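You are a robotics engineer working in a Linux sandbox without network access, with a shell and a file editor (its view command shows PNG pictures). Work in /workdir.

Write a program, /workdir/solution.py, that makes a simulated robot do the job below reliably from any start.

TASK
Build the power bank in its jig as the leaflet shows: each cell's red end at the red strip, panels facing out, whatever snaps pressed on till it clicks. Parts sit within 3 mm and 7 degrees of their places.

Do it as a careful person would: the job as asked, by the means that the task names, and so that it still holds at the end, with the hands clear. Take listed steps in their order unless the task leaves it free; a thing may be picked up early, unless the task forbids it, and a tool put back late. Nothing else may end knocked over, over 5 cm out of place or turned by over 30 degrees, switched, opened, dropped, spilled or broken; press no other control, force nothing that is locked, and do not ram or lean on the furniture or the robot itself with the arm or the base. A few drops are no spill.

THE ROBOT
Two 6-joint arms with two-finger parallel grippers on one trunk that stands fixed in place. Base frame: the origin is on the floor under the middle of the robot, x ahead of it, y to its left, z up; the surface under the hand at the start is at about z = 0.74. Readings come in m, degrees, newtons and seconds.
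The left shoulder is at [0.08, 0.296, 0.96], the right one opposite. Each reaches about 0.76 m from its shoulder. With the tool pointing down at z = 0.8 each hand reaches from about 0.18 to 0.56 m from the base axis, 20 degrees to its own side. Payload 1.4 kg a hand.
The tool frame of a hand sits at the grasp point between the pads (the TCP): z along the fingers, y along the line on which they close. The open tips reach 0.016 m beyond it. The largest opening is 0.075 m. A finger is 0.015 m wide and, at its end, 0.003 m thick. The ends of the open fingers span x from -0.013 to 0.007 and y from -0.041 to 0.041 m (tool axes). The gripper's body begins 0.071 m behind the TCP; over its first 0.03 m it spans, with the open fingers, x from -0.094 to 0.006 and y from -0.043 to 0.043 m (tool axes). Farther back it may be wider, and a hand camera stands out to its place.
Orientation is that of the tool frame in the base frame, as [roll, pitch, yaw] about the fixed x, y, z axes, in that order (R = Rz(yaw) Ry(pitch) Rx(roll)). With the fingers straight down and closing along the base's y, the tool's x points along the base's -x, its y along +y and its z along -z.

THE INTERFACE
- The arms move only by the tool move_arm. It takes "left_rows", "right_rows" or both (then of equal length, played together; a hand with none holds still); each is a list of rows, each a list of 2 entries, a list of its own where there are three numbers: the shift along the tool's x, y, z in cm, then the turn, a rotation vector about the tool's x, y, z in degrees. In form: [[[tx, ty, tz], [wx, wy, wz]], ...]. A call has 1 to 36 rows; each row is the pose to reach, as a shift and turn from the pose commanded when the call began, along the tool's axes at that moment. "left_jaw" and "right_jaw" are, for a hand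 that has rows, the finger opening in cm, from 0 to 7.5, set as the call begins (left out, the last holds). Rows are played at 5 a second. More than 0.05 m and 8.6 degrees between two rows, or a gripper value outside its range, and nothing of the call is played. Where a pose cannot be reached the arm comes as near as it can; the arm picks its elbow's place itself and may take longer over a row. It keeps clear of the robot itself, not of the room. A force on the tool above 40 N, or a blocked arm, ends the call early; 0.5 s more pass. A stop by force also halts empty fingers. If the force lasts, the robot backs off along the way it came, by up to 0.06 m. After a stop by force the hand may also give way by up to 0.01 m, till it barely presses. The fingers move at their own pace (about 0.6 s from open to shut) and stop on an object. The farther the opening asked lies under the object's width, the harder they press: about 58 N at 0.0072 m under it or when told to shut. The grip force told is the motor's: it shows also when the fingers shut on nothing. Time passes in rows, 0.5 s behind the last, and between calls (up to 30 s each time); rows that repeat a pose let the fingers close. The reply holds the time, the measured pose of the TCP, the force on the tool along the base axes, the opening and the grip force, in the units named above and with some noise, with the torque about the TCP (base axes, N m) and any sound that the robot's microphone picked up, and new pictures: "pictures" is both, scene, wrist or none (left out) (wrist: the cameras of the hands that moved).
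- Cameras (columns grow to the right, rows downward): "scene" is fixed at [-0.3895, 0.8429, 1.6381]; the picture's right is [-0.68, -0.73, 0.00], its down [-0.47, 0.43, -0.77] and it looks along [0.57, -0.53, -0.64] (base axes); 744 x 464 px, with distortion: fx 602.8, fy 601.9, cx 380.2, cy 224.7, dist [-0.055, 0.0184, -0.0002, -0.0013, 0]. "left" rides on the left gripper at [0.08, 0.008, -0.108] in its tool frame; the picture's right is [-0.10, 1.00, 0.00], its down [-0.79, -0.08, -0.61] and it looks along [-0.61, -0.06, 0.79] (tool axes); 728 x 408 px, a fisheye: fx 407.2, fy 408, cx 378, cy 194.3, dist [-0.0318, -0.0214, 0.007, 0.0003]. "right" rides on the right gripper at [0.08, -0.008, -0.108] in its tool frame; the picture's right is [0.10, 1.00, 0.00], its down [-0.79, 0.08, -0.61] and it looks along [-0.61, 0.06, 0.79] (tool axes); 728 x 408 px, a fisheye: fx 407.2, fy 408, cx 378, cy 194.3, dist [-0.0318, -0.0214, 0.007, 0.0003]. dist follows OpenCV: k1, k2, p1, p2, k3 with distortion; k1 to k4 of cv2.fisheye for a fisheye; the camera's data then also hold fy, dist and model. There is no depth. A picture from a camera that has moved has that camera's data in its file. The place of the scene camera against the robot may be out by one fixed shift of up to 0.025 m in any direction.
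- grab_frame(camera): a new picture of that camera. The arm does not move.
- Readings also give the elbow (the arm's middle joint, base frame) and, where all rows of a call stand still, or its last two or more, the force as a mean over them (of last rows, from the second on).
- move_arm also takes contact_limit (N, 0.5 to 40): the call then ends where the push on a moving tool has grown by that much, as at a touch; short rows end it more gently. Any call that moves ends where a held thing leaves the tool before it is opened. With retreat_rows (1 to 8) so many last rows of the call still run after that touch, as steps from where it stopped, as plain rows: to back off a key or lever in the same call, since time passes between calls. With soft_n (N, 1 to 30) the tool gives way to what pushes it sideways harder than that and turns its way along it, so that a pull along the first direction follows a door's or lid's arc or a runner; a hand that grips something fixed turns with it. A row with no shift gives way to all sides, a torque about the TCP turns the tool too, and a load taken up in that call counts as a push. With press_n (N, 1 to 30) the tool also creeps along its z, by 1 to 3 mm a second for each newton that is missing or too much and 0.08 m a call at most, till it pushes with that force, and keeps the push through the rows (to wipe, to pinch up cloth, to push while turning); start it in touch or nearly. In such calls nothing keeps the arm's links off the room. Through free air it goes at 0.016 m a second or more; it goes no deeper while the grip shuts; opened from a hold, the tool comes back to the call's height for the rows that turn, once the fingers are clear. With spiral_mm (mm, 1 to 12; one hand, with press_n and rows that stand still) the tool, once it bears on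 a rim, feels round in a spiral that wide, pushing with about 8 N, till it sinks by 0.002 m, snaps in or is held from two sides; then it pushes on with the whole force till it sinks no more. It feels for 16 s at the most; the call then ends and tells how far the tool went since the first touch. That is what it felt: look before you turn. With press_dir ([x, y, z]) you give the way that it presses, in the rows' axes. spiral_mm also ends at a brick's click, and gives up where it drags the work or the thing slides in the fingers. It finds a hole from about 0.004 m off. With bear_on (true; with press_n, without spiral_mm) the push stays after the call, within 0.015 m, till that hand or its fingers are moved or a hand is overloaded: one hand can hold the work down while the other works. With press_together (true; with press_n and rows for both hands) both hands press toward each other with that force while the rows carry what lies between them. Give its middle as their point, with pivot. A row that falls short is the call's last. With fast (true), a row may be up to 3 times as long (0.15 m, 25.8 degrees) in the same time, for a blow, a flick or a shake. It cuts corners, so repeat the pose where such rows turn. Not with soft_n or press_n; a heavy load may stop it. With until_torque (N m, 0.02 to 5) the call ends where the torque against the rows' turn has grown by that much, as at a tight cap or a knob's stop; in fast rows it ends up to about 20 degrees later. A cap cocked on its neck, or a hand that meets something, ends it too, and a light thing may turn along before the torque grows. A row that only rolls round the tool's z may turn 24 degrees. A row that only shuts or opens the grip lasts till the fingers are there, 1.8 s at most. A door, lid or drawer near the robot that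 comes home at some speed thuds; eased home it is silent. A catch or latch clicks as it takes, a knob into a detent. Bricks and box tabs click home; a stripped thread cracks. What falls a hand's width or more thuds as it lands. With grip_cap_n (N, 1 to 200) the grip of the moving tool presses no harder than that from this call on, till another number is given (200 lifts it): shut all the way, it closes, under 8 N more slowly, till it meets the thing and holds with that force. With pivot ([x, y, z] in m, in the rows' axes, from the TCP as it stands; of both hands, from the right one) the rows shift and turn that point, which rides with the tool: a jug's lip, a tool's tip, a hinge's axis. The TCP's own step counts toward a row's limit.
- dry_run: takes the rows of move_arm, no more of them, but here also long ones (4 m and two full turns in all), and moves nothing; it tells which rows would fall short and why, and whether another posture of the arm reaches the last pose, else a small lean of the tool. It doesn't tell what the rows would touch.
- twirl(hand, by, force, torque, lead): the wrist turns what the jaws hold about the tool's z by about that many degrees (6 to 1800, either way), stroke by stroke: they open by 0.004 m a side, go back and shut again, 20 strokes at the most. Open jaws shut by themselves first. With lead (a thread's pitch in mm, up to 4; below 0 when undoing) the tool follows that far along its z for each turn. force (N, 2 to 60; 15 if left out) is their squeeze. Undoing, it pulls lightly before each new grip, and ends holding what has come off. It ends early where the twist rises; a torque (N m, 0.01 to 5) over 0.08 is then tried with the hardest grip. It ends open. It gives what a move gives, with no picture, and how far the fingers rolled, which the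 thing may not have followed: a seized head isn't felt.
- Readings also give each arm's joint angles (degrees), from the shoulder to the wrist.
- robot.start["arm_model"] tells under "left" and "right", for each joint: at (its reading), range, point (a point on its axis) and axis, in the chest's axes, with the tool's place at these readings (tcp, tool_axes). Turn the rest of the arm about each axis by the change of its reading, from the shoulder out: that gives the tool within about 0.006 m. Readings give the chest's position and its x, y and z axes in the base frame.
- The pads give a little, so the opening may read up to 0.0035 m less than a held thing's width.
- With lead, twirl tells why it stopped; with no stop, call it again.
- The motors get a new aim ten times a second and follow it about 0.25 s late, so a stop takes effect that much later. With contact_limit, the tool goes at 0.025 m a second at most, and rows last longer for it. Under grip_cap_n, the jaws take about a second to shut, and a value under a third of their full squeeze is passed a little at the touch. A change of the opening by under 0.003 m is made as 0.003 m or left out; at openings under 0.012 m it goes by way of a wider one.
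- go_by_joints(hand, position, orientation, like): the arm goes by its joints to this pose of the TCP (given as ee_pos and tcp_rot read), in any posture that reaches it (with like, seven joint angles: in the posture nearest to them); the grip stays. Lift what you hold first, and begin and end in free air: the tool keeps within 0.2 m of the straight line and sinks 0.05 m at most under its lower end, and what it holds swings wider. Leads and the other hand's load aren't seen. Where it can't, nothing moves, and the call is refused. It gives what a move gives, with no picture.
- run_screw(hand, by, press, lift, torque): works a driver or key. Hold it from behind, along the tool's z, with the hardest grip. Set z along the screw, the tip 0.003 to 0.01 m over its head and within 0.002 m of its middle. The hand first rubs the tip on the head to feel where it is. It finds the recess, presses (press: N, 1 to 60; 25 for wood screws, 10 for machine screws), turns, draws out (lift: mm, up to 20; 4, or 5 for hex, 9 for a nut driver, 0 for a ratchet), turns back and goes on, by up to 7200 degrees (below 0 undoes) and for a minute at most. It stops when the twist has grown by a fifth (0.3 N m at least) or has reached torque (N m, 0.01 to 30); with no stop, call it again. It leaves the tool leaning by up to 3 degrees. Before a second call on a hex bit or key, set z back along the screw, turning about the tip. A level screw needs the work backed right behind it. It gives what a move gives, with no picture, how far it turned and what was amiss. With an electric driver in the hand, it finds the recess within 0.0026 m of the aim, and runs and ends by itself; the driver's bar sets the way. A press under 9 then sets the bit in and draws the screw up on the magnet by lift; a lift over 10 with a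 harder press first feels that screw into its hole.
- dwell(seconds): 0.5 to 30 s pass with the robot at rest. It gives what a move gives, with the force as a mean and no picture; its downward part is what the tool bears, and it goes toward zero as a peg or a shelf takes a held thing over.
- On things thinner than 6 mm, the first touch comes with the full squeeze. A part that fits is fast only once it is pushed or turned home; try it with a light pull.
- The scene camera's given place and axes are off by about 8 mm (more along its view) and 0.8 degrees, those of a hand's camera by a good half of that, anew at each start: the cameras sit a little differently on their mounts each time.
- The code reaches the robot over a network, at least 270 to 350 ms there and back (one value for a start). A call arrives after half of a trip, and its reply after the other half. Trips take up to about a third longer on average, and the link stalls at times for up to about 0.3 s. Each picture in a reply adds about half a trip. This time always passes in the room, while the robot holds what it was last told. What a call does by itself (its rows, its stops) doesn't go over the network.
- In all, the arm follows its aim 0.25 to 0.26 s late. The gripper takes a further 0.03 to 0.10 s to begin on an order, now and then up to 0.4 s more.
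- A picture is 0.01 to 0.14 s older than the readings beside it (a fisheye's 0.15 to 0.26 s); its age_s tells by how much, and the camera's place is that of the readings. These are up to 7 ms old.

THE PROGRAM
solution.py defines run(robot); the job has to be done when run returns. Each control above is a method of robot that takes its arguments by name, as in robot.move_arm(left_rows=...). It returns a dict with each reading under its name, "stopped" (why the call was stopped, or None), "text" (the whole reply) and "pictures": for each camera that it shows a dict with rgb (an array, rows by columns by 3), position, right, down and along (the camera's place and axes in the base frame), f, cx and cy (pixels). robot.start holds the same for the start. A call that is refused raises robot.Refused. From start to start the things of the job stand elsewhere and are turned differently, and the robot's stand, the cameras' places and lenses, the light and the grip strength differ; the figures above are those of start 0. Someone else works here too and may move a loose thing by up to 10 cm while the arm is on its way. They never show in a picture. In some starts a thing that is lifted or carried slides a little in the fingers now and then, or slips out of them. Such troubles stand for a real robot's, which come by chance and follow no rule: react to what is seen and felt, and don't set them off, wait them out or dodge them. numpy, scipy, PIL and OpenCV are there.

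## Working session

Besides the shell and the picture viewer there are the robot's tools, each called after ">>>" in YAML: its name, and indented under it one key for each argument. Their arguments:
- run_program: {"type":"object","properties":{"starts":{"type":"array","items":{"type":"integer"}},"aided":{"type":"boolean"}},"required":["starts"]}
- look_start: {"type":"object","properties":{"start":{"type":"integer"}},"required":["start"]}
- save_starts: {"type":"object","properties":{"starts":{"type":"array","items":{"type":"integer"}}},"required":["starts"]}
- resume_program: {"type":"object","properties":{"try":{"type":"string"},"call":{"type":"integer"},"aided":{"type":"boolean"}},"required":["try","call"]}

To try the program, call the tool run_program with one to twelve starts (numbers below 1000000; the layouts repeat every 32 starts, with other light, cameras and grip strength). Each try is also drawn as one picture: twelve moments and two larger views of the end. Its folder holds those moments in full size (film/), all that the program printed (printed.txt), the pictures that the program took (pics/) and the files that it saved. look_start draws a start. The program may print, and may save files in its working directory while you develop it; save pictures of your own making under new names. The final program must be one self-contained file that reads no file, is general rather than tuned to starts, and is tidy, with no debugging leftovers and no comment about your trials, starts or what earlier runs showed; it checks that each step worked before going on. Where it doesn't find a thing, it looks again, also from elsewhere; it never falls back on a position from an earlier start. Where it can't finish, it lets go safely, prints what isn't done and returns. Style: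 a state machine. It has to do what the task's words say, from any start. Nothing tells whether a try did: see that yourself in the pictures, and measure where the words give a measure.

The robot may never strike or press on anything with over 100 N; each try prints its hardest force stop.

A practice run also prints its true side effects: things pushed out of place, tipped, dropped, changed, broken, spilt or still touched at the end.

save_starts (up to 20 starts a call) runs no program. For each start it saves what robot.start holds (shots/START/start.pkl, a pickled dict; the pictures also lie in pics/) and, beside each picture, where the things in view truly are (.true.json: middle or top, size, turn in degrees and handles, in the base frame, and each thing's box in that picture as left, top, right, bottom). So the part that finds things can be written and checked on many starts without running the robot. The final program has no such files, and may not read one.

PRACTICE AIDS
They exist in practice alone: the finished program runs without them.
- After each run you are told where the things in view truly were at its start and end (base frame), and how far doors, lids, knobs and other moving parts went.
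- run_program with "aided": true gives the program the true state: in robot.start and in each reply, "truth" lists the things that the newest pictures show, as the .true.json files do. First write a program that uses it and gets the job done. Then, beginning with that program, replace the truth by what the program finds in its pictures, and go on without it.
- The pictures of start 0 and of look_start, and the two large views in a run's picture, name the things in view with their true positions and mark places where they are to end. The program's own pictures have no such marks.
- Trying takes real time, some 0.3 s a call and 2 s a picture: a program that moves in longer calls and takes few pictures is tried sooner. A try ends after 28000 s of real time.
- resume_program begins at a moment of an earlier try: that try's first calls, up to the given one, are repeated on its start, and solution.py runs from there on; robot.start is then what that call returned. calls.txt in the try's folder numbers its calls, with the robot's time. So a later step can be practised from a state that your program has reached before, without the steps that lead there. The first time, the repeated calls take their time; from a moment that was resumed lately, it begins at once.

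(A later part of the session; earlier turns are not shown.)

```bash
cd /workdir; ls; wc -l src/*.py; cat build.py; cat tail.py; cat trace.py
```

```text
aims.py
build.py
cover.py
crops.py
dev.py
ex
fh2.py
finger.pkl
fitfinger.py
fithousing.py
fitparts.py
fittray.py
hviews.pkl
hviews2.pkl
kcal.py
kin0.py
mont.py
off.py
ortho.py
pics
plot.py
runs
shots
show.py
solution.py
src
start0
t.py
t2.py
tail.py
tfind.py
tplan.py
tr.py
trace.py
treach.py
tri.py
v
vis0.py
   97 src/a_geom.py
  303 src/b_vision.py
   71 src/c_hand.py
  107 src/d_models.py
   59 src/e_kinematics.py
  169 src/f_arm.py
  153 src/g_parts.py
  147 src/h_find.py
  221 src/i_scene.py
  195 src/j_plan.py
  133 src/k_rig.py
  224 src/m_job.py
 1879 total
import sys,glob
a=dict(x.split('=') for x in sys.argv[1:])
s=''.join(open(f).read() for f in sorted(glob.glob('/workdir/src/*.py')))
if 'final' not in a:
    r=a.get('resume'); r=r and glob.glob(f'/workdir/runs/{r}*.pkl')[0]
    s+=open('/workdir/tail.py').read().replace('#TRACE',f"_RESUME={r!r}; _STOP={a.get('stop',0)}\n"+open('/workdir/trace.py').read()+(open(a['extra']).read() if 'extra' in a else ''))
    if r: print(r)
open('/workdir/solution.py','w').write(s); compile(s,'solution.py','exec')


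# ================= development shim
import pickle as _pk, time as _time, os as _os, io as _io, sys as _sys
np.set_printoptions(precision=3, suppress=True, linewidth=170)
_U=np.r_[[1e3]*3,[1/DEG]*3]
_KNOWN=('ee_pos','tcp_rot','contact_force','ft_torque','width','gripper_force','joint angles','elbow','mean force','chest','joints allow','stops so far')
_TN={'lid':'power bank lid','bar':'yellow cell bar','cell':'green cell','red strip':'red contact strip','black strip':'black contact strip','port panel':'orange port panel','circuit board':'green circuit board','lamp panel':'white lamp panel','display':'charge display','button':'red lamp button'}
class _Dev:
    n=0; log=None; lines=[]; truth=[]; job=None; last=None
def _say(*a):
    _Dev.lines.append(f'[{_Dev.n}] '+' '.join(map(str,a)))
    with open('trace.txt','a') as f: f.write(_Dev.lines[-1]+'\n')
def _v(x,d=1): return ' '.join(f'{v:.{d}f}' for v in np.ravel(x))
class _Robot:
    def __init__(s,robot): s._r=robot; s.start=robot.start; s.Refused=robot.Refused; _Dev.log=[]
    def __getattr__(s,name):
        def f(**k):
            r=getattr(s._r,name)(**k); _Dev.n+=1; _Dev.last=r; r['wall']=_time.time()
            _Dev.log.append((name,k,{**r,'pictures':{c:{a:b for a,b in p.items() if a!='rgb'} for c,p in (r.get('pictures') or {}).items()}}))
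            if r.get('truth'): _Dev.truth=r['truth']
            x=[l for l in r['text'].split('\n') if not l.startswith('t:') and not any(w in l.split(':')[0] for w in _KNOWN) and 'picture' not in l and l.strip()]
            if x: _say('   !!',' / '.join(x)[:300])
            return r
        return f
class _P(_pk.Pickler):
    def persistent_id(s,o):
        if isinstance(o,_Robot): return ('robot',)
        if isinstance(o,Kind): return ('kind',o.name)
        if isinstance(o,type) and globals().get(o.__name__) is o and o.__module__==Job.__module__: return ('cls',o.__name__)
        if isinstance(o,View): return ('none',)
    def reducer_override(s,o):
        if type(o).__module__==Job.__module__ and not isinstance(o,type) and not callable(o): return (_os.path.basename.__call__ and __import__('copyreg').__newobj__ and __import__('copyreg')._reconstructor,(type(o),object,None),o.__dict__)
        return NotImplemented
class _UP(_pk.Unpickler):
    def persistent_load(s,p):
        return s.robot if p[0]=='robot' else s.kinds[p[1]] if p[0]=='kind' else globals()[p[1]] if p[0]=='cls' else None
def _dump(job,state):
    _os.makedirs('st',exist_ok=True)
    with open(f'st/{_Dev.n:04d}_{state}.pkl','wb') as f: _P(f).dump(job)
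def _load(path,robot=None):
    u=_UP(open(path,'rb')); u.robot=robot; u.kinds=kinds_in_order(); return u.load()
def _true(part):
    c=[t for t in _Dev.truth if t['name']==_TN[part.kind.name]]
    if not c: return ''
    t=min(c,key=lambda t:norm(part.place-t['centre']))
    return f"true {_v(np.array(t['centre'])*1e3,0)} y{t['yaw']:.0f} t{t['tilt']} (est {_v(part.place*1e3)})"
def _wrap(cls,name,after):
    old=getattr(cls,name,None)
    if old is None: return
    def new(self,*a,**k):
        r=old(self,*a,**k); after(self,r,*a,**k); return r
    new.__name__=name; setattr(cls,name,new)
def _state(name):
    old=getattr(Job,name)
    def new(self):
        _dump(self,name); t=_time.process_time(); r=old(self); _report(self,name,r,_time.process_time()-t); return r
    new.__name__=name; setattr(Job,name,new)
#TRACE
def run(robot):
    rb=_Robot(robot)
    try:
        if _RESUME:
            job=_load(_RESUME,rb); _Dev.n=int(_os.path.basename(_RESUME)[:4]); state=getattr(job,_os.path.basename(_RESUME)[5:-4])
        else:
            job=Job(rb); state=job.overview
        _Dev.job=job; _setup(job); job.run(state)
    finally:
        _pk.dump(_Dev.log,open('log.pkl','wb'))
def _report(job,name,nxt,dt):
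    c=job.carry
    if name=='overview': _say('overview',_v(job.scene.housing.place*1e3),'trays',len(job.scene.trays),'missing',[k.name for k in job.kinds.values() if job.scene.missing(k)],f'{dt:.0f}s')
    elif name in('choose','inspect') and c and c.arm and nxt and nxt.__name__!='finish':
        G=job.part.kind.grasps.poses[c.index]
        _say(name.upper() if name=='choose' else name,job.part.kind.name,c.arm.hand,f'cost {c.cost:.1f}','final' if c.final else 'DETOUR','roll',round(np.arcsin(c.pick[2,1])/DEG),'pitch',round(np.arcsin(-c.pick[2,0])/DEG),'at',_v(G[:3,3]*1e3,0),'open',_v(c.opening*1e3),_true(job.part) if name=='inspect' else '',f'{dt:.0f}s')
    elif name in('check',): _say(name,_true(job.part))
_wrap(Rig,'settle',lambda s,r,arm,T,*a,**k:_say('  settle',_v(r*1e3),'bias',_v(arm.bias*1e3)))
_sk=Rig.sink
def _sink(s,arm,T,point,*a,**k):
    h=[]; old=s.play
    def play(*a,**k):
        r=old(*a,**k); h.append((apply(arm.pose,point)-apply(T,point))*1e3); return r
    s.play=play
    try: r=_sk(s,arm,T,point,*a,**k)
    finally: del s.play
    h=np.array(h).reshape(-1,3); _say('  sink z',_v(h[:,2]),'| x',_v(h[-3:,0]),'| y',_v(h[-3:,1])); return r
Rig.sink=_sink
_wrap(Rig,'grip',lambda s,r,arm,jaw:_say('  grip',_v(jaw*1e3),'->',_v(arm.opening*1e3),'F',_Dev.last[arm.hand+'_gripper_force']))
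_wrap(Rig,'push',lambda s,r,arm,point,force,rest:_say('  push',_v(force),'moved',_v((r[:3,3]-arm.pose_at(rest)[:3,3])*1e3),'F',_Dev.last[arm.hand+'_contact_force']))
_wrap(Scene,'examine',lambda s,r,view,part,mm=1:_Dev.job.part is part and _say('  examine',_v(r,2)))
_fs=fit_shape
def fit_shape(picture,shape,prior,cov,*a,**k):
    f=_fs(picture,shape,prior,cov,*a,**k); j=_Dev.job
    if j and j.carry and _sys._getframe(1).f_code.co_name in('measure','sight'):
        _say('    fit','housing' if shape is j.scene.housing.shape else 'part' if shape is j.part.shape else 'tray',f'{f.score:.2f} n{f.count} d',_v(to_twist(inv(prior)@f.T)*_U))
    return f
def _meas(j,frame,view):
    e=to_twist(inv(frame@j.seat)@j.arm.pose@inv(j.arm.grasp)@inv(inv(j.scene.housing.pose)@j.carry.goal)@j.seat)
    _say('  measure err',_v(e*_U),_true(j.part))
_wrap(Job,'measure',_meas)
for _n in 'overview choose inspect take put_down bring insert press check finish'.split(): _state(_n)
def _setup(job):
    if _STOP: job.todo=job.todo[:_STOP]
```

```bash
cd /workdir; cat src/a_geom.py src/b_vision.py src/c_hand.py
```

```text
from dataclasses import dataclass
from itertools import product

import cv2
import numpy as np
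from scipy.linalg import block_diag
from scipy.spatial import ConvexHull
from scipy.spatial.transform import Rotation

MM = 0.001
DEG = np.pi / 180
TABLE_Z = 0.74
X, Y, Z = np.eye(3)


# ---------------------------------------------------------------- rigid motions

def rot(vector):
    return cv2.Rodrigues(np.asarray(vector, float))[0]


def rotvec(R):
    return Rotation.from_matrix(R).as_rotvec()


def pose(R=None, p=(0, 0, 0)):
    T = np.eye(4)
    if R is not None:
        T[:3, :3] = R
    T[:3, 3] = p
    return T


def shift(x=0.0, y=0.0, z=0.0):
    return pose(None, (x, y, z))


def turn(axis, angle):
    return pose(rot(np.asarray(axis) * angle))


def inv(T):
    return pose(T[:3, :3].T, -T[:3, :3].T @ T[:3, 3])


def apply(T, points):
    return np.asarray(points) @ T[:3, :3].T + T[:3, 3]


def to_twist(T):
    return np.r_[T[:3, 3], rotvec(T[:3, :3])]


def from_twist(v):
    return pose(rot(v[3:]), v[:3])


def skew(v):
    return np.array([[0, -v[2], v[1]], [v[2], 0, -v[0]], [-v[1], v[0], 0.0]])


def adjoint(T):
    """Carries a small motion given in the frame T over into the frame that T is given in."""
    A = np.zeros((6, 6))
    A[:3, :3] = A[3:, 3:] = T[:3, :3]
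    A[:3, 3:] = skew(T[:3, 3]) @ T[:3, :3]
    return A


def spread(mm, degrees):
    """Covariance of a pose from the deviations of its shifts and of its turns."""
    return np.diag(np.r_[np.ones(3) * mm * MM, np.ones(3) * degrees * DEG] ** 2)


def carried(cov, T):
    A = adjoint(T)
    return A @ cov @ A.T


def unit(v):
    return v / np.maximum(np.linalg.norm(v, axis=-1, keepdims=True), 1e-12)


def norm(v):
    return float(np.linalg.norm(v))


def angle_between(a, b):
    return float(np.arccos(np.clip(unit(a) @ unit(b), -1, 1)))


def heading(T):
    return float(np.arctan2(T[1, 0], T[0, 0]))


def wrap(angle):
    return (angle + np.pi) % (2 * np.pi) - np.pi


# ---------------------------------------------------------------- pictures and model fitting

OPPONENT = np.array([[0.33, 0.45, 0.22], [0.9, -0.9, 0.0], [0.35, 0.35, -0.7]], np.float32)
BACKDROP = np.array([175, 115, 70.0])


class Picture:
    """One fisheye picture of a hand's camera."""

    def __init__(self, data):
        self.rgb = np.ascontiguousarray(data["rgb"])
        self.focal = np.array([data["f"], data["fy"]])
        self.centre = np.array([data["cx"], data["cy"]])
        self.dist = data["dist"]
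        self.height, self.width = self.rgb.shape[:2]
        self.tones = self.rgb.astype(np.float32) @ OPPONENT.T
        self.hidden = np.zeros((self.height, self.width), np.uint8)

    def bend(self, angle):
        a2, k = angle * angle, self.dist
        return 1 + a2 * (k[0] + a2 * (k[1] + a2 * (k[2] + a2 * k[3])))

    def project(self, points):
        side = np.maximum(np.hypot(points[..., 0], points[..., 1]), 1e-12)
        angle = np.arctan2(side, points[..., 2])
        scale = angle * self.bend(np.minimum(angle, 1.3)) / side
        return points[..., :2] * scale[..., None] * self.focal + self.centre

    def rays(self, pixels):
        xy = (pixels - self.centre) / self.focal
        radius = np.maximum(np.hypot(xy[..., 0], xy[..., 1]), 1e-12)
        angle = radius
        for _ in range(6):
            angle = radius / self.bend(np.minimum(angle, 1.3))
        return np.concatenate([xy * (np.sin(angle) / radius)[..., None], np.cos(angle)[..., None]], -1)

    def shows(self, pixels, border=4):
        u, v = np.round(pixels[..., 0]).astype(int), np.round(pixels[..., 1]).astype(int)
        inside = (u >= border) & (u < self.width - border) & (v >= border) & (v < self.height - border)
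        return inside & (self.hidden[v.clip(0, self.height - 1), u.clip(0, self.width - 1)] == 0)

    def sample(self, image, pixels):
        pixels = pixels.astype(np.float32)
        return cv2.remap(image, pixels[..., 0], pixels[..., 1], cv2.INTER_LINEAR, borderMode=cv2.BORDER_REPLICATE)


class Shape:
    """A rigid thing made of coloured boxes (x0, x1, y0, y1, z0, z1, colour) and
    cylinders (axis, centre, radius, half length, colour), in millimetres."""

    def __init__(self, boxes=(), cylinders=(), step=2.0):
        limits = np.array([b[:6] for b in boxes], float).reshape(-1, 3, 2) * MM
        self.low, self.high = limits.min(2), limits.max(2)
        self.colours = np.array([b[6] for b in boxes], float).reshape(-1, 3)
        self.cylinders = [(a, np.array(c) * MM, r * MM, h * MM, np.array(col, float)) for a, c, r, h, col in cylinders]
        self.step = step * MM
        points, tangents = [], []
        for low, high in zip(self.low, self.high):
            for a in range(3):
                along = self.stations(low[a], high[a])
                b, c = (a + 1) % 3, (a + 2) % 3
                for vb in {low[b], high[b]} if high[b] - low[b] > 0.1 * MM else {high[b]}:
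                    for vc in {low[c], high[c]} if high[c] - low[c] > 0.1 * MM else {high[c]}:
                        p = np.zeros((len(along), 3))
                        p[:, a], p[:, b], p[:, c] = along, vb, vc
                        points.append(p)
                        tangents.append(np.tile(np.eye(3)[a], (len(along), 1)))
        for a, centre, radius, half, _ in self.cylinders:
            u, v, w = np.roll(np.eye(3), -a - 1, 0)
            phi = np.linspace(0, 2 * np.pi, max(12, int(2 * np.pi * radius / self.step)), endpoint=False)[:, None]
            for end in (-half, half) if half > 0.1 * MM else (half,):
                points.append(centre + end * w + radius * (np.cos(phi) * u + np.sin(phi) * v))
                tangents.append(np.cos(phi) * v - np.sin(phi) * u)
        self.points, self.tangents = np.vstack(points), np.vstack(tangents)
        self.bounds = np.array([self.points.min(0), self.points.max(0)])
        self.corners = np.array(np.meshgrid(*self.bounds.T)).reshape(3, -1).T

    def stations(self, start, end):
        if end - start < 1.8 * MM:
            return np.zeros(0)
        count = max(1, int(round((end - start) / self.step)))
        return start + (np.arange(count) + 0.5) * (end - start) / count

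    def edges(self, eye):
        """Points and tangents of all edges, with the outlines of the cylinders as seen from the eye."""
        points, tangents = [self.points], [self.tangents]
        for a, centre, radius, half, _ in self.cylinders:
            w = np.eye(3)[a]
            out = (eye - centre) * (1 - w)
            along = self.stations(-half, half)[:, None]
            if norm(out) > radius:
                c = radius / norm(out)
                for side in (-1, 1):
                    rim = c * unit(out) + side * np.sqrt(1 - c * c) * np.cross(w, unit(out))
                    points.append(centre + radius * rim + along * w)
                    tangents.append(np.tile(w, (len(along), 1)))
        return np.vstack(points), np.vstack(tangents)

    def distance(self, points):
        """A lower bound on each point's distance from the shape; negative inside it."""
        gap = np.full(points.shape[:-1], np.inf)
        for low, high in zip(self.low, self.high):
            gap = np.minimum(gap, np.maximum(low - points, points - high).max(-1))
        for a, centre, radius, half, _ in self.cylinders:
            offset = points - centre
            gap = np.minimum(gap, np.maximum(np.linalg.norm(np.delete(offset, a, -1), axis=-1) - radius,
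                                             np.abs(offset[..., a]) - half))
        return gap

    def cast(self, eye, rays):
        """Distance, colour and surface normal where each ray first meets the shape."""
        count = len(rays)
        depth, colour, normal = np.full(count, np.inf), np.zeros((count, 3)), np.zeros((count, 3))
        slope = 1 / np.where(np.abs(rays) < 1e-9, 1e-9, rays)
        t0, t1 = (self.bounds[0] - MM - eye) * slope, (self.bounds[1] + MM - eye) * slope
        near = np.flatnonzero(np.minimum(t0, t1).max(1) <= np.maximum(t0, t1).min(1))
        if len(self.low) and len(near):
            s = slope[near].astype(np.float32)
            lo, hi = (self.low - eye).astype(np.float32), (self.high - eye).astype(np.float32)
            enter, leave = np.float32(0), np.float32(np.inf)
            for a in range(3):
                t0, t1 = s[:, a, None] * lo[:, a], s[:, a, None] * hi[:, a]
                enter, leave = np.maximum(enter, np.minimum(t0, t1)), np.minimum(leave, np.maximum(t0, t1))
            enter[(enter > leave) | (enter <= 0)] = np.inf
            box = enter.argmin(1)
            depth[near], colour[near] = enter[np.arange(len(near)), box], self.colours[box]
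            face = np.minimum(s * lo[box], s * hi[box]).argmax(1)
            normal[near, face] = -np.sign(rays[near, face])
        for a, centre, radius, half, paint in self.cylinders if len(near) else ():
            w = np.eye(3)[a]
            o, d = (eye - centre) * (1 - w), rays[near] * (1 - w)
            qa, qb = np.maximum((d * d).sum(1), 1e-12), d @ o
            disc = qb * qb - qa * (o @ o - radius * radius)
            root = np.sqrt(np.maximum(disc, 0))
            side_in, side_out = (-qb - root) / qa, (-qb + root) / qa
            t0, t1 = (centre[a] - half - eye[a]) * slope[near, a], (centre[a] + half - eye[a]) * slope[near, a]
            t = np.maximum(side_in, np.minimum(t0, t1))
            hit = (disc > 0) & (t <= np.minimum(side_out, np.maximum(t0, t1))) & (t > 0) & (t < depth[near])
            facing = np.where((t > side_in)[:, None], -np.sign(slope[near, a, None]) * w, (o + t[:, None] * d) / radius)
            depth[near[hit]], colour[near[hit]], normal[near[hit]] = t[hit], paint, facing[hit]
        return depth, colour, normal


def render(bodies, rays, up):
    """Distance, expected colour and body number along rays; bodies are (shape, pose in the camera)."""
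    depth, colour, owner = np.full(len(rays), np.inf), np.tile(BACKDROP, (len(rays), 1)), np.full(len(rays), -1)
    for number, (shape, T) in enumerate(bodies):
        t, paint, normal = shape.cast(inv(T)[:3, 3], rays @ T[:3, :3])
        hit = t < depth
        light = 0.6 + 0.4 * np.maximum(normal[hit] @ (up @ T[:3, :3]), -0.3)
        depth[hit], colour[hit], owner[hit] = t[hit], paint[hit] * light[:, None], number
    return depth, colour, owner


class Edges:
    """Model edges in a picture: where they should be, and how they move with the model's pose."""

    def __init__(self, picture, T, points, tangents):
        seen = apply(T, points)
        self.points, self.seen, self.pixels = points, seen, picture.project(seen)
        step = 1e-5
        grad = np.stack([picture.project(seen + step * T[:3, a]) - self.pixels for a in range(3)], -1) / step
        self.along = unit(np.einsum("nij,nj->ni", grad, tangents))
        self.across = self.along[:, ::-1] * [-1, 1]
        gain = np.einsum("ni,nij->nj", self.across, grad)
        self.jacobian = np.hstack([gain, np.cross(points, gain)])
        self.contrast = np.zeros((len(points), 3))

    def keep(self, chosen):
        for name, value in vars(self).items():
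            setattr(self, name, value[chosen])
        return self

    def search(self, picture, reach):
        """Offsets (pixels) and merits of the three best colour steps across each edge."""
        offsets = np.arange(-reach - 2, reach + 2.1, 0.5)
        line = self.pixels[:, None] + offsets[:, None] * self.across[:, None]
        profile = sum(picture.sample(picture.tones, line + s * self.along[:, None]) for s in (-1.4, 0, 1.4)) / 3
        slope = (profile[:, 3:-1] - profile[:, 1:-3]) / 2 + (profile[:, 4:] - profile[:, :-4]) / 4
        response = np.einsum("nkc,nc->nk", slope, unit(self.contrast))
        before, here, after = response[:, :-2], response[:, 1:-1], response[:, 2:]
        agreement = here / np.maximum(np.linalg.norm(slope[:, 1:-1], axis=2), 1e-6)
        faint = 2.0 + 0.07 * np.linalg.norm(self.contrast, axis=1)[:, None]
        merit = here * here / (here * here + faint * faint) * agreement * agreement
        merit *= (here > before) & (here >= after) & (here > 1.5) & picture.shows(line[:, 3:-3], 2)
        best = np.argsort(-merit, 1)[:, :3]
        fine = 0.25 * (after - before) / np.maximum(2 * here - before - after, 1e-6)
        return np.take_along_axis(offsets[3:-3] + fine.clip(-0.5, 0.5), best, 1), np.take_along_axis(merit, best, 1)


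def visible_edges(picture, shape, T, up, others=(), limit=900):
    """The edges of a shape at the pose T (in the camera) that the picture should show."""
    points, tangents = shape.edges(inv(T)[:3, 3])
    seen = apply(T, points)
    chosen = picture.shows(picture.project(seen)) & (np.abs((unit(seen) * (tangents @ T[:3, :3].T)).sum(1)) < 0.95)
    points, tangents, seen = points[chosen], tangents[chosen], seen[chosen]
    bodies = [(shape, T)] + list(others)
    clear = render(bodies, unit(seen), up)[0] > np.linalg.norm(seen, axis=1) - 0.4 * MM
    edges = Edges(picture, T, points[clear], tangents[clear])
    sides = [render(bodies, picture.rays(edges.pixels + s * edges.across), up) for s in (-1.6, -0.3, 0.3, 1.6)]
    edges.contrast = (sides[2][1] - sides[1][1]) @ OPPONENT.T
    wide = (sides[3][1] - sides[0][1]) @ OPPONENT.T
    strength = np.linalg.norm(edges.contrast, axis=1)
    lone = np.linalg.norm(wide - edges.contrast, axis=1) < 0.6 * strength
    own = (sides[1][2] == 0) | (sides[2][2] == 0)
    good = np.flatnonzero((strength > 14) & lone & own)
    return edges.keep(good[np.linspace(0, len(good) - 1, min(limit, len(good))).astype(int)])


def align(jacobian, offsets, merits, information, pull, start, widths):
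    """The small motion that best lays the edges on the steps found, held by a Gaussian prior."""
    motion = start
    for width in widths:
        miss = offsets - (jacobian @ motion)[:, None]
        likeness = merits * np.exp(-0.5 * (miss / width) ** 2)
        share = likeness / (likeness.sum(1, keepdims=True) + 0.08)
        noise = max(1.0, 1.5 * width) ** 2
        hessian = information + (jacobian.T * (share.sum(1) / noise)) @ jacobian
        motion = np.linalg.solve(hessian, information @ pull + jacobian.T @ (share * offsets).sum(1) / noise)
    miss = offsets - (jacobian @ motion)[:, None]
    match = (merits * np.exp(-0.5 * (miss / 0.9) ** 2)).max(1)
    return motion, hessian, match


class Fit:
    """A fitted pose in the camera, its covariance in its own frame, and how well the picture bears it out."""

    def __init__(self, T, cov, score=0.0, count=0, cost=0.0):
        self.T, self.cov, self.score, self.count, self.cost = T, cov, score, count, cost

    @property
    def merit(self):
        return self.score * self.count / (self.count + 12) - 0.004 * self.cost


def fit_edges(picture, edges_at, prior, cov, rivals=3):
    """Finds the pose near the prior at which the edges given by edges_at(pose) match the picture."""
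    information = np.linalg.inv(cov)
    edges = edges_at(prior)
    if len(edges.points) < 8:
        return Fit(prior, cov)
    blur = np.sqrt(np.einsum("ni,ij,nj->n", edges.jacobian, cov, edges.jacobian))
    reach = int(np.clip(3 * np.percentile(blur, 80) + 3, 5, 45))
    offsets, merits = edges.search(picture, reach)
    few = np.linspace(0, len(offsets) - 1, min(len(offsets), 200)).astype(int)
    width = max(1.5, reach / 10)
    grid = np.arange(-reach - 1, reach + 2)
    table = (merits[few, :, None] * np.exp(-0.5 * ((offsets[few, :, None] - grid) / width) ** 2)).max(1)
    draws = np.random.default_rng(0).normal(size=(3000, 6)) * np.linspace(0, 1.5, 3000)[:, None] ** 0.3
    motions = draws @ np.linalg.cholesky(cov).T
    moved = motions @ edges.jacobian[few].T
    votes = table[np.arange(len(few)), np.round(moved + reach + 1).astype(int).clip(0, len(grid) - 1)].mean(1)
    votes -= 0.002 * (draws * draws).sum(1)
    trials = []
    for _ in range(8):
        top = votes.argmax()
        motion, _, match = align(edges.jacobian[few], offsets[few], merits[few], information, np.zeros(6),
                                 motions[top], (1.5 * width, width, width, 1.3, 1.0))
        trials.append((match.mean() - 0.002 * motion @ information @ motion, motion))
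        votes[np.abs(moved - moved[top]).mean(1) < 1.2 * width] = -np.inf
    fits, tried = [], []
    trials.sort(key=lambda trial: -trial[0])
    for vote, motion in trials:
        fresh = all(np.abs(edges.jacobian @ (motion - other)).mean() > 1.2 for other in tried)
        if fresh and len(tried) < rivals and vote > trials[0][0] - 0.12:
            tried.append(motion)
            fits.append(refine_edges(picture, edges_at, prior, cov, prior @ from_twist(motion)))
    return max(fits, key=lambda f: f.merit)


def refine_edges(picture, edges_at, prior, cov, T):
    information = np.linalg.inv(cov)
    fit = Fit(prior, cov)
    for reach, widths in ((6, (2.5, 1.8, 1.3, 1.0)), (4, (1.3, 1.0, 0.8, 0.8)), (4, (1.0, 0.8, 0.8))):
        edges = edges_at(T)
        if len(edges.points) < 8:
            return Fit(prior, cov)
        offsets, merits = edges.search(picture, reach)
        motion, hessian, match = align(edges.jacobian, offsets, merits, information, to_twist(inv(T) @ prior),
                                       np.zeros(6), widths)
        T = T @ from_twist(motion)
        away = to_twist(inv(prior) @ T)
        weight = np.minimum(np.linalg.norm(edges.contrast, axis=1), 70)
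        fit = Fit(T, np.linalg.inv(hessian), match @ weight / weight.sum(), len(match), away @ information @ away)
        if reach == 4 and np.abs(edges.jacobian @ motion).mean() < 0.25:
            break
    return fit


def fit_shape(picture, shape, prior, cov, up, others=(), rivals=3):
    """Fits a shape to a picture; the other bodies, given as they lie about the prior, move along with it."""
    def edges_at(T):
        return visible_edges(picture, shape, T, up, [(other, T @ inv(prior) @ at) for other, at in others])

    return fit_edges(picture, edges_at, prior, cov, rivals)


def along_ray(T, mm):
    """Covariance of a pose T in the camera that is in doubt only in its distance."""
    ray = np.r_[unit(T[:3, 3]) @ T[:3, :3], np.zeros(3)]
    return np.outer(ray, ray) * (mm * MM) ** 2


# ---------------------------------------------------------------- the hand as its camera sees it

SIDE = {"left": 1, "right": -1}
TIP = 16 * MM
# Outlines of a finger in the tool's axes (mm); y counts outward from the pad.
FINGER_OUTER = np.array([(6.6, 3.1, 13.8), (6.6, 4.45, 5.8), (6.4, 6.45, -4.4), (7.0, 7.6, -13.3), (6.6, 12.85, -24.2),
                         (6.7, 16.8, -34.2), (6.6, 21.0, -43.8), (6.3, 24.3, -51.5)]) * MM
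FINGER_BACK = np.array([(-5.2, 0, 15.0), (-16.9, 0, 2.0), (-26.0, 0.1, -11.3), (-38.8, 0.1, -32.0)]) * MM
FINGER_SOLE = np.array([(4.0, 0, 15.7), (-3.0, 0, 15.7)]) * MM
FINGER_END = np.array([(6.1, 0.6, 15.7), (6.1, 1.8, 15.9)]) * MM
FINGER_SLIDE = np.array([(7.3, -32, -63.7), (7.3, -12, -63.7)]) * MM


def nominal_mount(hand):
    s = SIDE[hand]
    u, _, v = np.linalg.svd([[-0.0975 * s, -0.787, -0.609], [0.9952, -0.0772 * s, -0.0596 * s], [0, -0.612, 0.791]])
    return pose(u @ v, (0.08, 0.008 * s, -0.108))


def on_finger(points, side, opening):
    return (np.asarray(points) + [0, opening / 2, 0]) * [1, side, 1]


def finger_edges(picture, T, hand, opening):
    lines = [(FINGER_SLIDE, SIDE[hand], -1)]
    for side in (-1, 1):
        lines += [(FINGER_OUTER, side, -1), (FINGER_END, side, -1)]
        if opening > 0.04:
            lines += [(FINGER_BACK, side, 1), (FINGER_SOLE, side, 1)]
    points, tangents, signs = [], [], []
    for line, side, sign in lines[opening < 0.04:]:
        corners = on_finger(line, side, opening)
        for a, b in zip(corners, corners[1:]):
            count = max(3, int(norm(b - a) / (1.5 * MM)))
            points += [a + (b - a) * (i + 0.5) / count for i in range(count)]
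            tangents += [unit(b - a)] * count
            signs += [sign * side] * count
    edges = Edges(picture, T, np.array(points), np.array(tangents))
    edges.contrast = np.outer(signs, OPPONENT @ [110.0, 60.0, 25.0])
    return edges.keep(picture.shows(edges.pixels))


def hide_fingers(picture, T, hand, opening):
    """Marks the pixels that the fingers and their slides cover; T is the tool's pose in the camera."""
    mask = np.zeros_like(picture.hidden)
    base = np.array([(7, 26.5, -54), (7, 26.5, -72), (-30, 26.5, -75), (-60, 0, -72), (7, 0, -72)]) * MM
    sole = np.array([(6.8, 0, 16), (6.8, 2.6, 16), (-5, 2.6, 16)]) * MM
    blocks = []
    for side in (-1, 1):
        rings = np.vstack([sole, FINGER_BACK[:2], FINGER_OUTER[:4], [(0.0066, 0, -0.0133)], FINGER_BACK[2:3]])
        shank = np.vstack([FINGER_OUTER[3:], [(0.0066, 0, -0.0133)], FINGER_BACK[2:], base])
        blocks += [on_finger(rings[:7], side, opening), on_finger(rings[4:], side, opening), on_finger(shank, side, opening)]
    slide = np.array([(7.5, y, z) for y in (-36, 26) for z in (-63, -90)]) * MM
    rail = np.array([(x, y, z) for x, z in ((-1, -71), (7, -100)) for y in (-45, 45)]) * MM
    for block in blocks + [on_finger(slide, SIDE[hand], opening), rail]:
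        lines = block[:, None, None] + np.linspace(0, 1, 5)[:, None] * (block[None, :, None] - block[:, None, None])
        pixels = picture.project(apply(T, lines.reshape(-1, 3)))
        cv2.fillConvexPoly(mask, cv2.convexHull(np.round(pixels).astype(np.int32)), 1)
    picture.hidden = cv2.dilate(mask, cv2.getStructuringElement(cv2.MORPH_ELLIPSE, (5, 5)))


def find_mount(hand, pictures):
    """The camera's true pose on the tool, from pictures of the fingers at given openings."""
    nominal = nominal_mount(hand)
    T, cov = inv(nominal), carried(spread([3.5, 3.5, 6], 0.35), nominal)
    for picture, opening in pictures:
        fit = fit_edges(picture, lambda at: finger_edges(picture, at, hand, opening), T, cov)
        T, cov = fit.T, fit.cov
    return inv(T), fit.score
```

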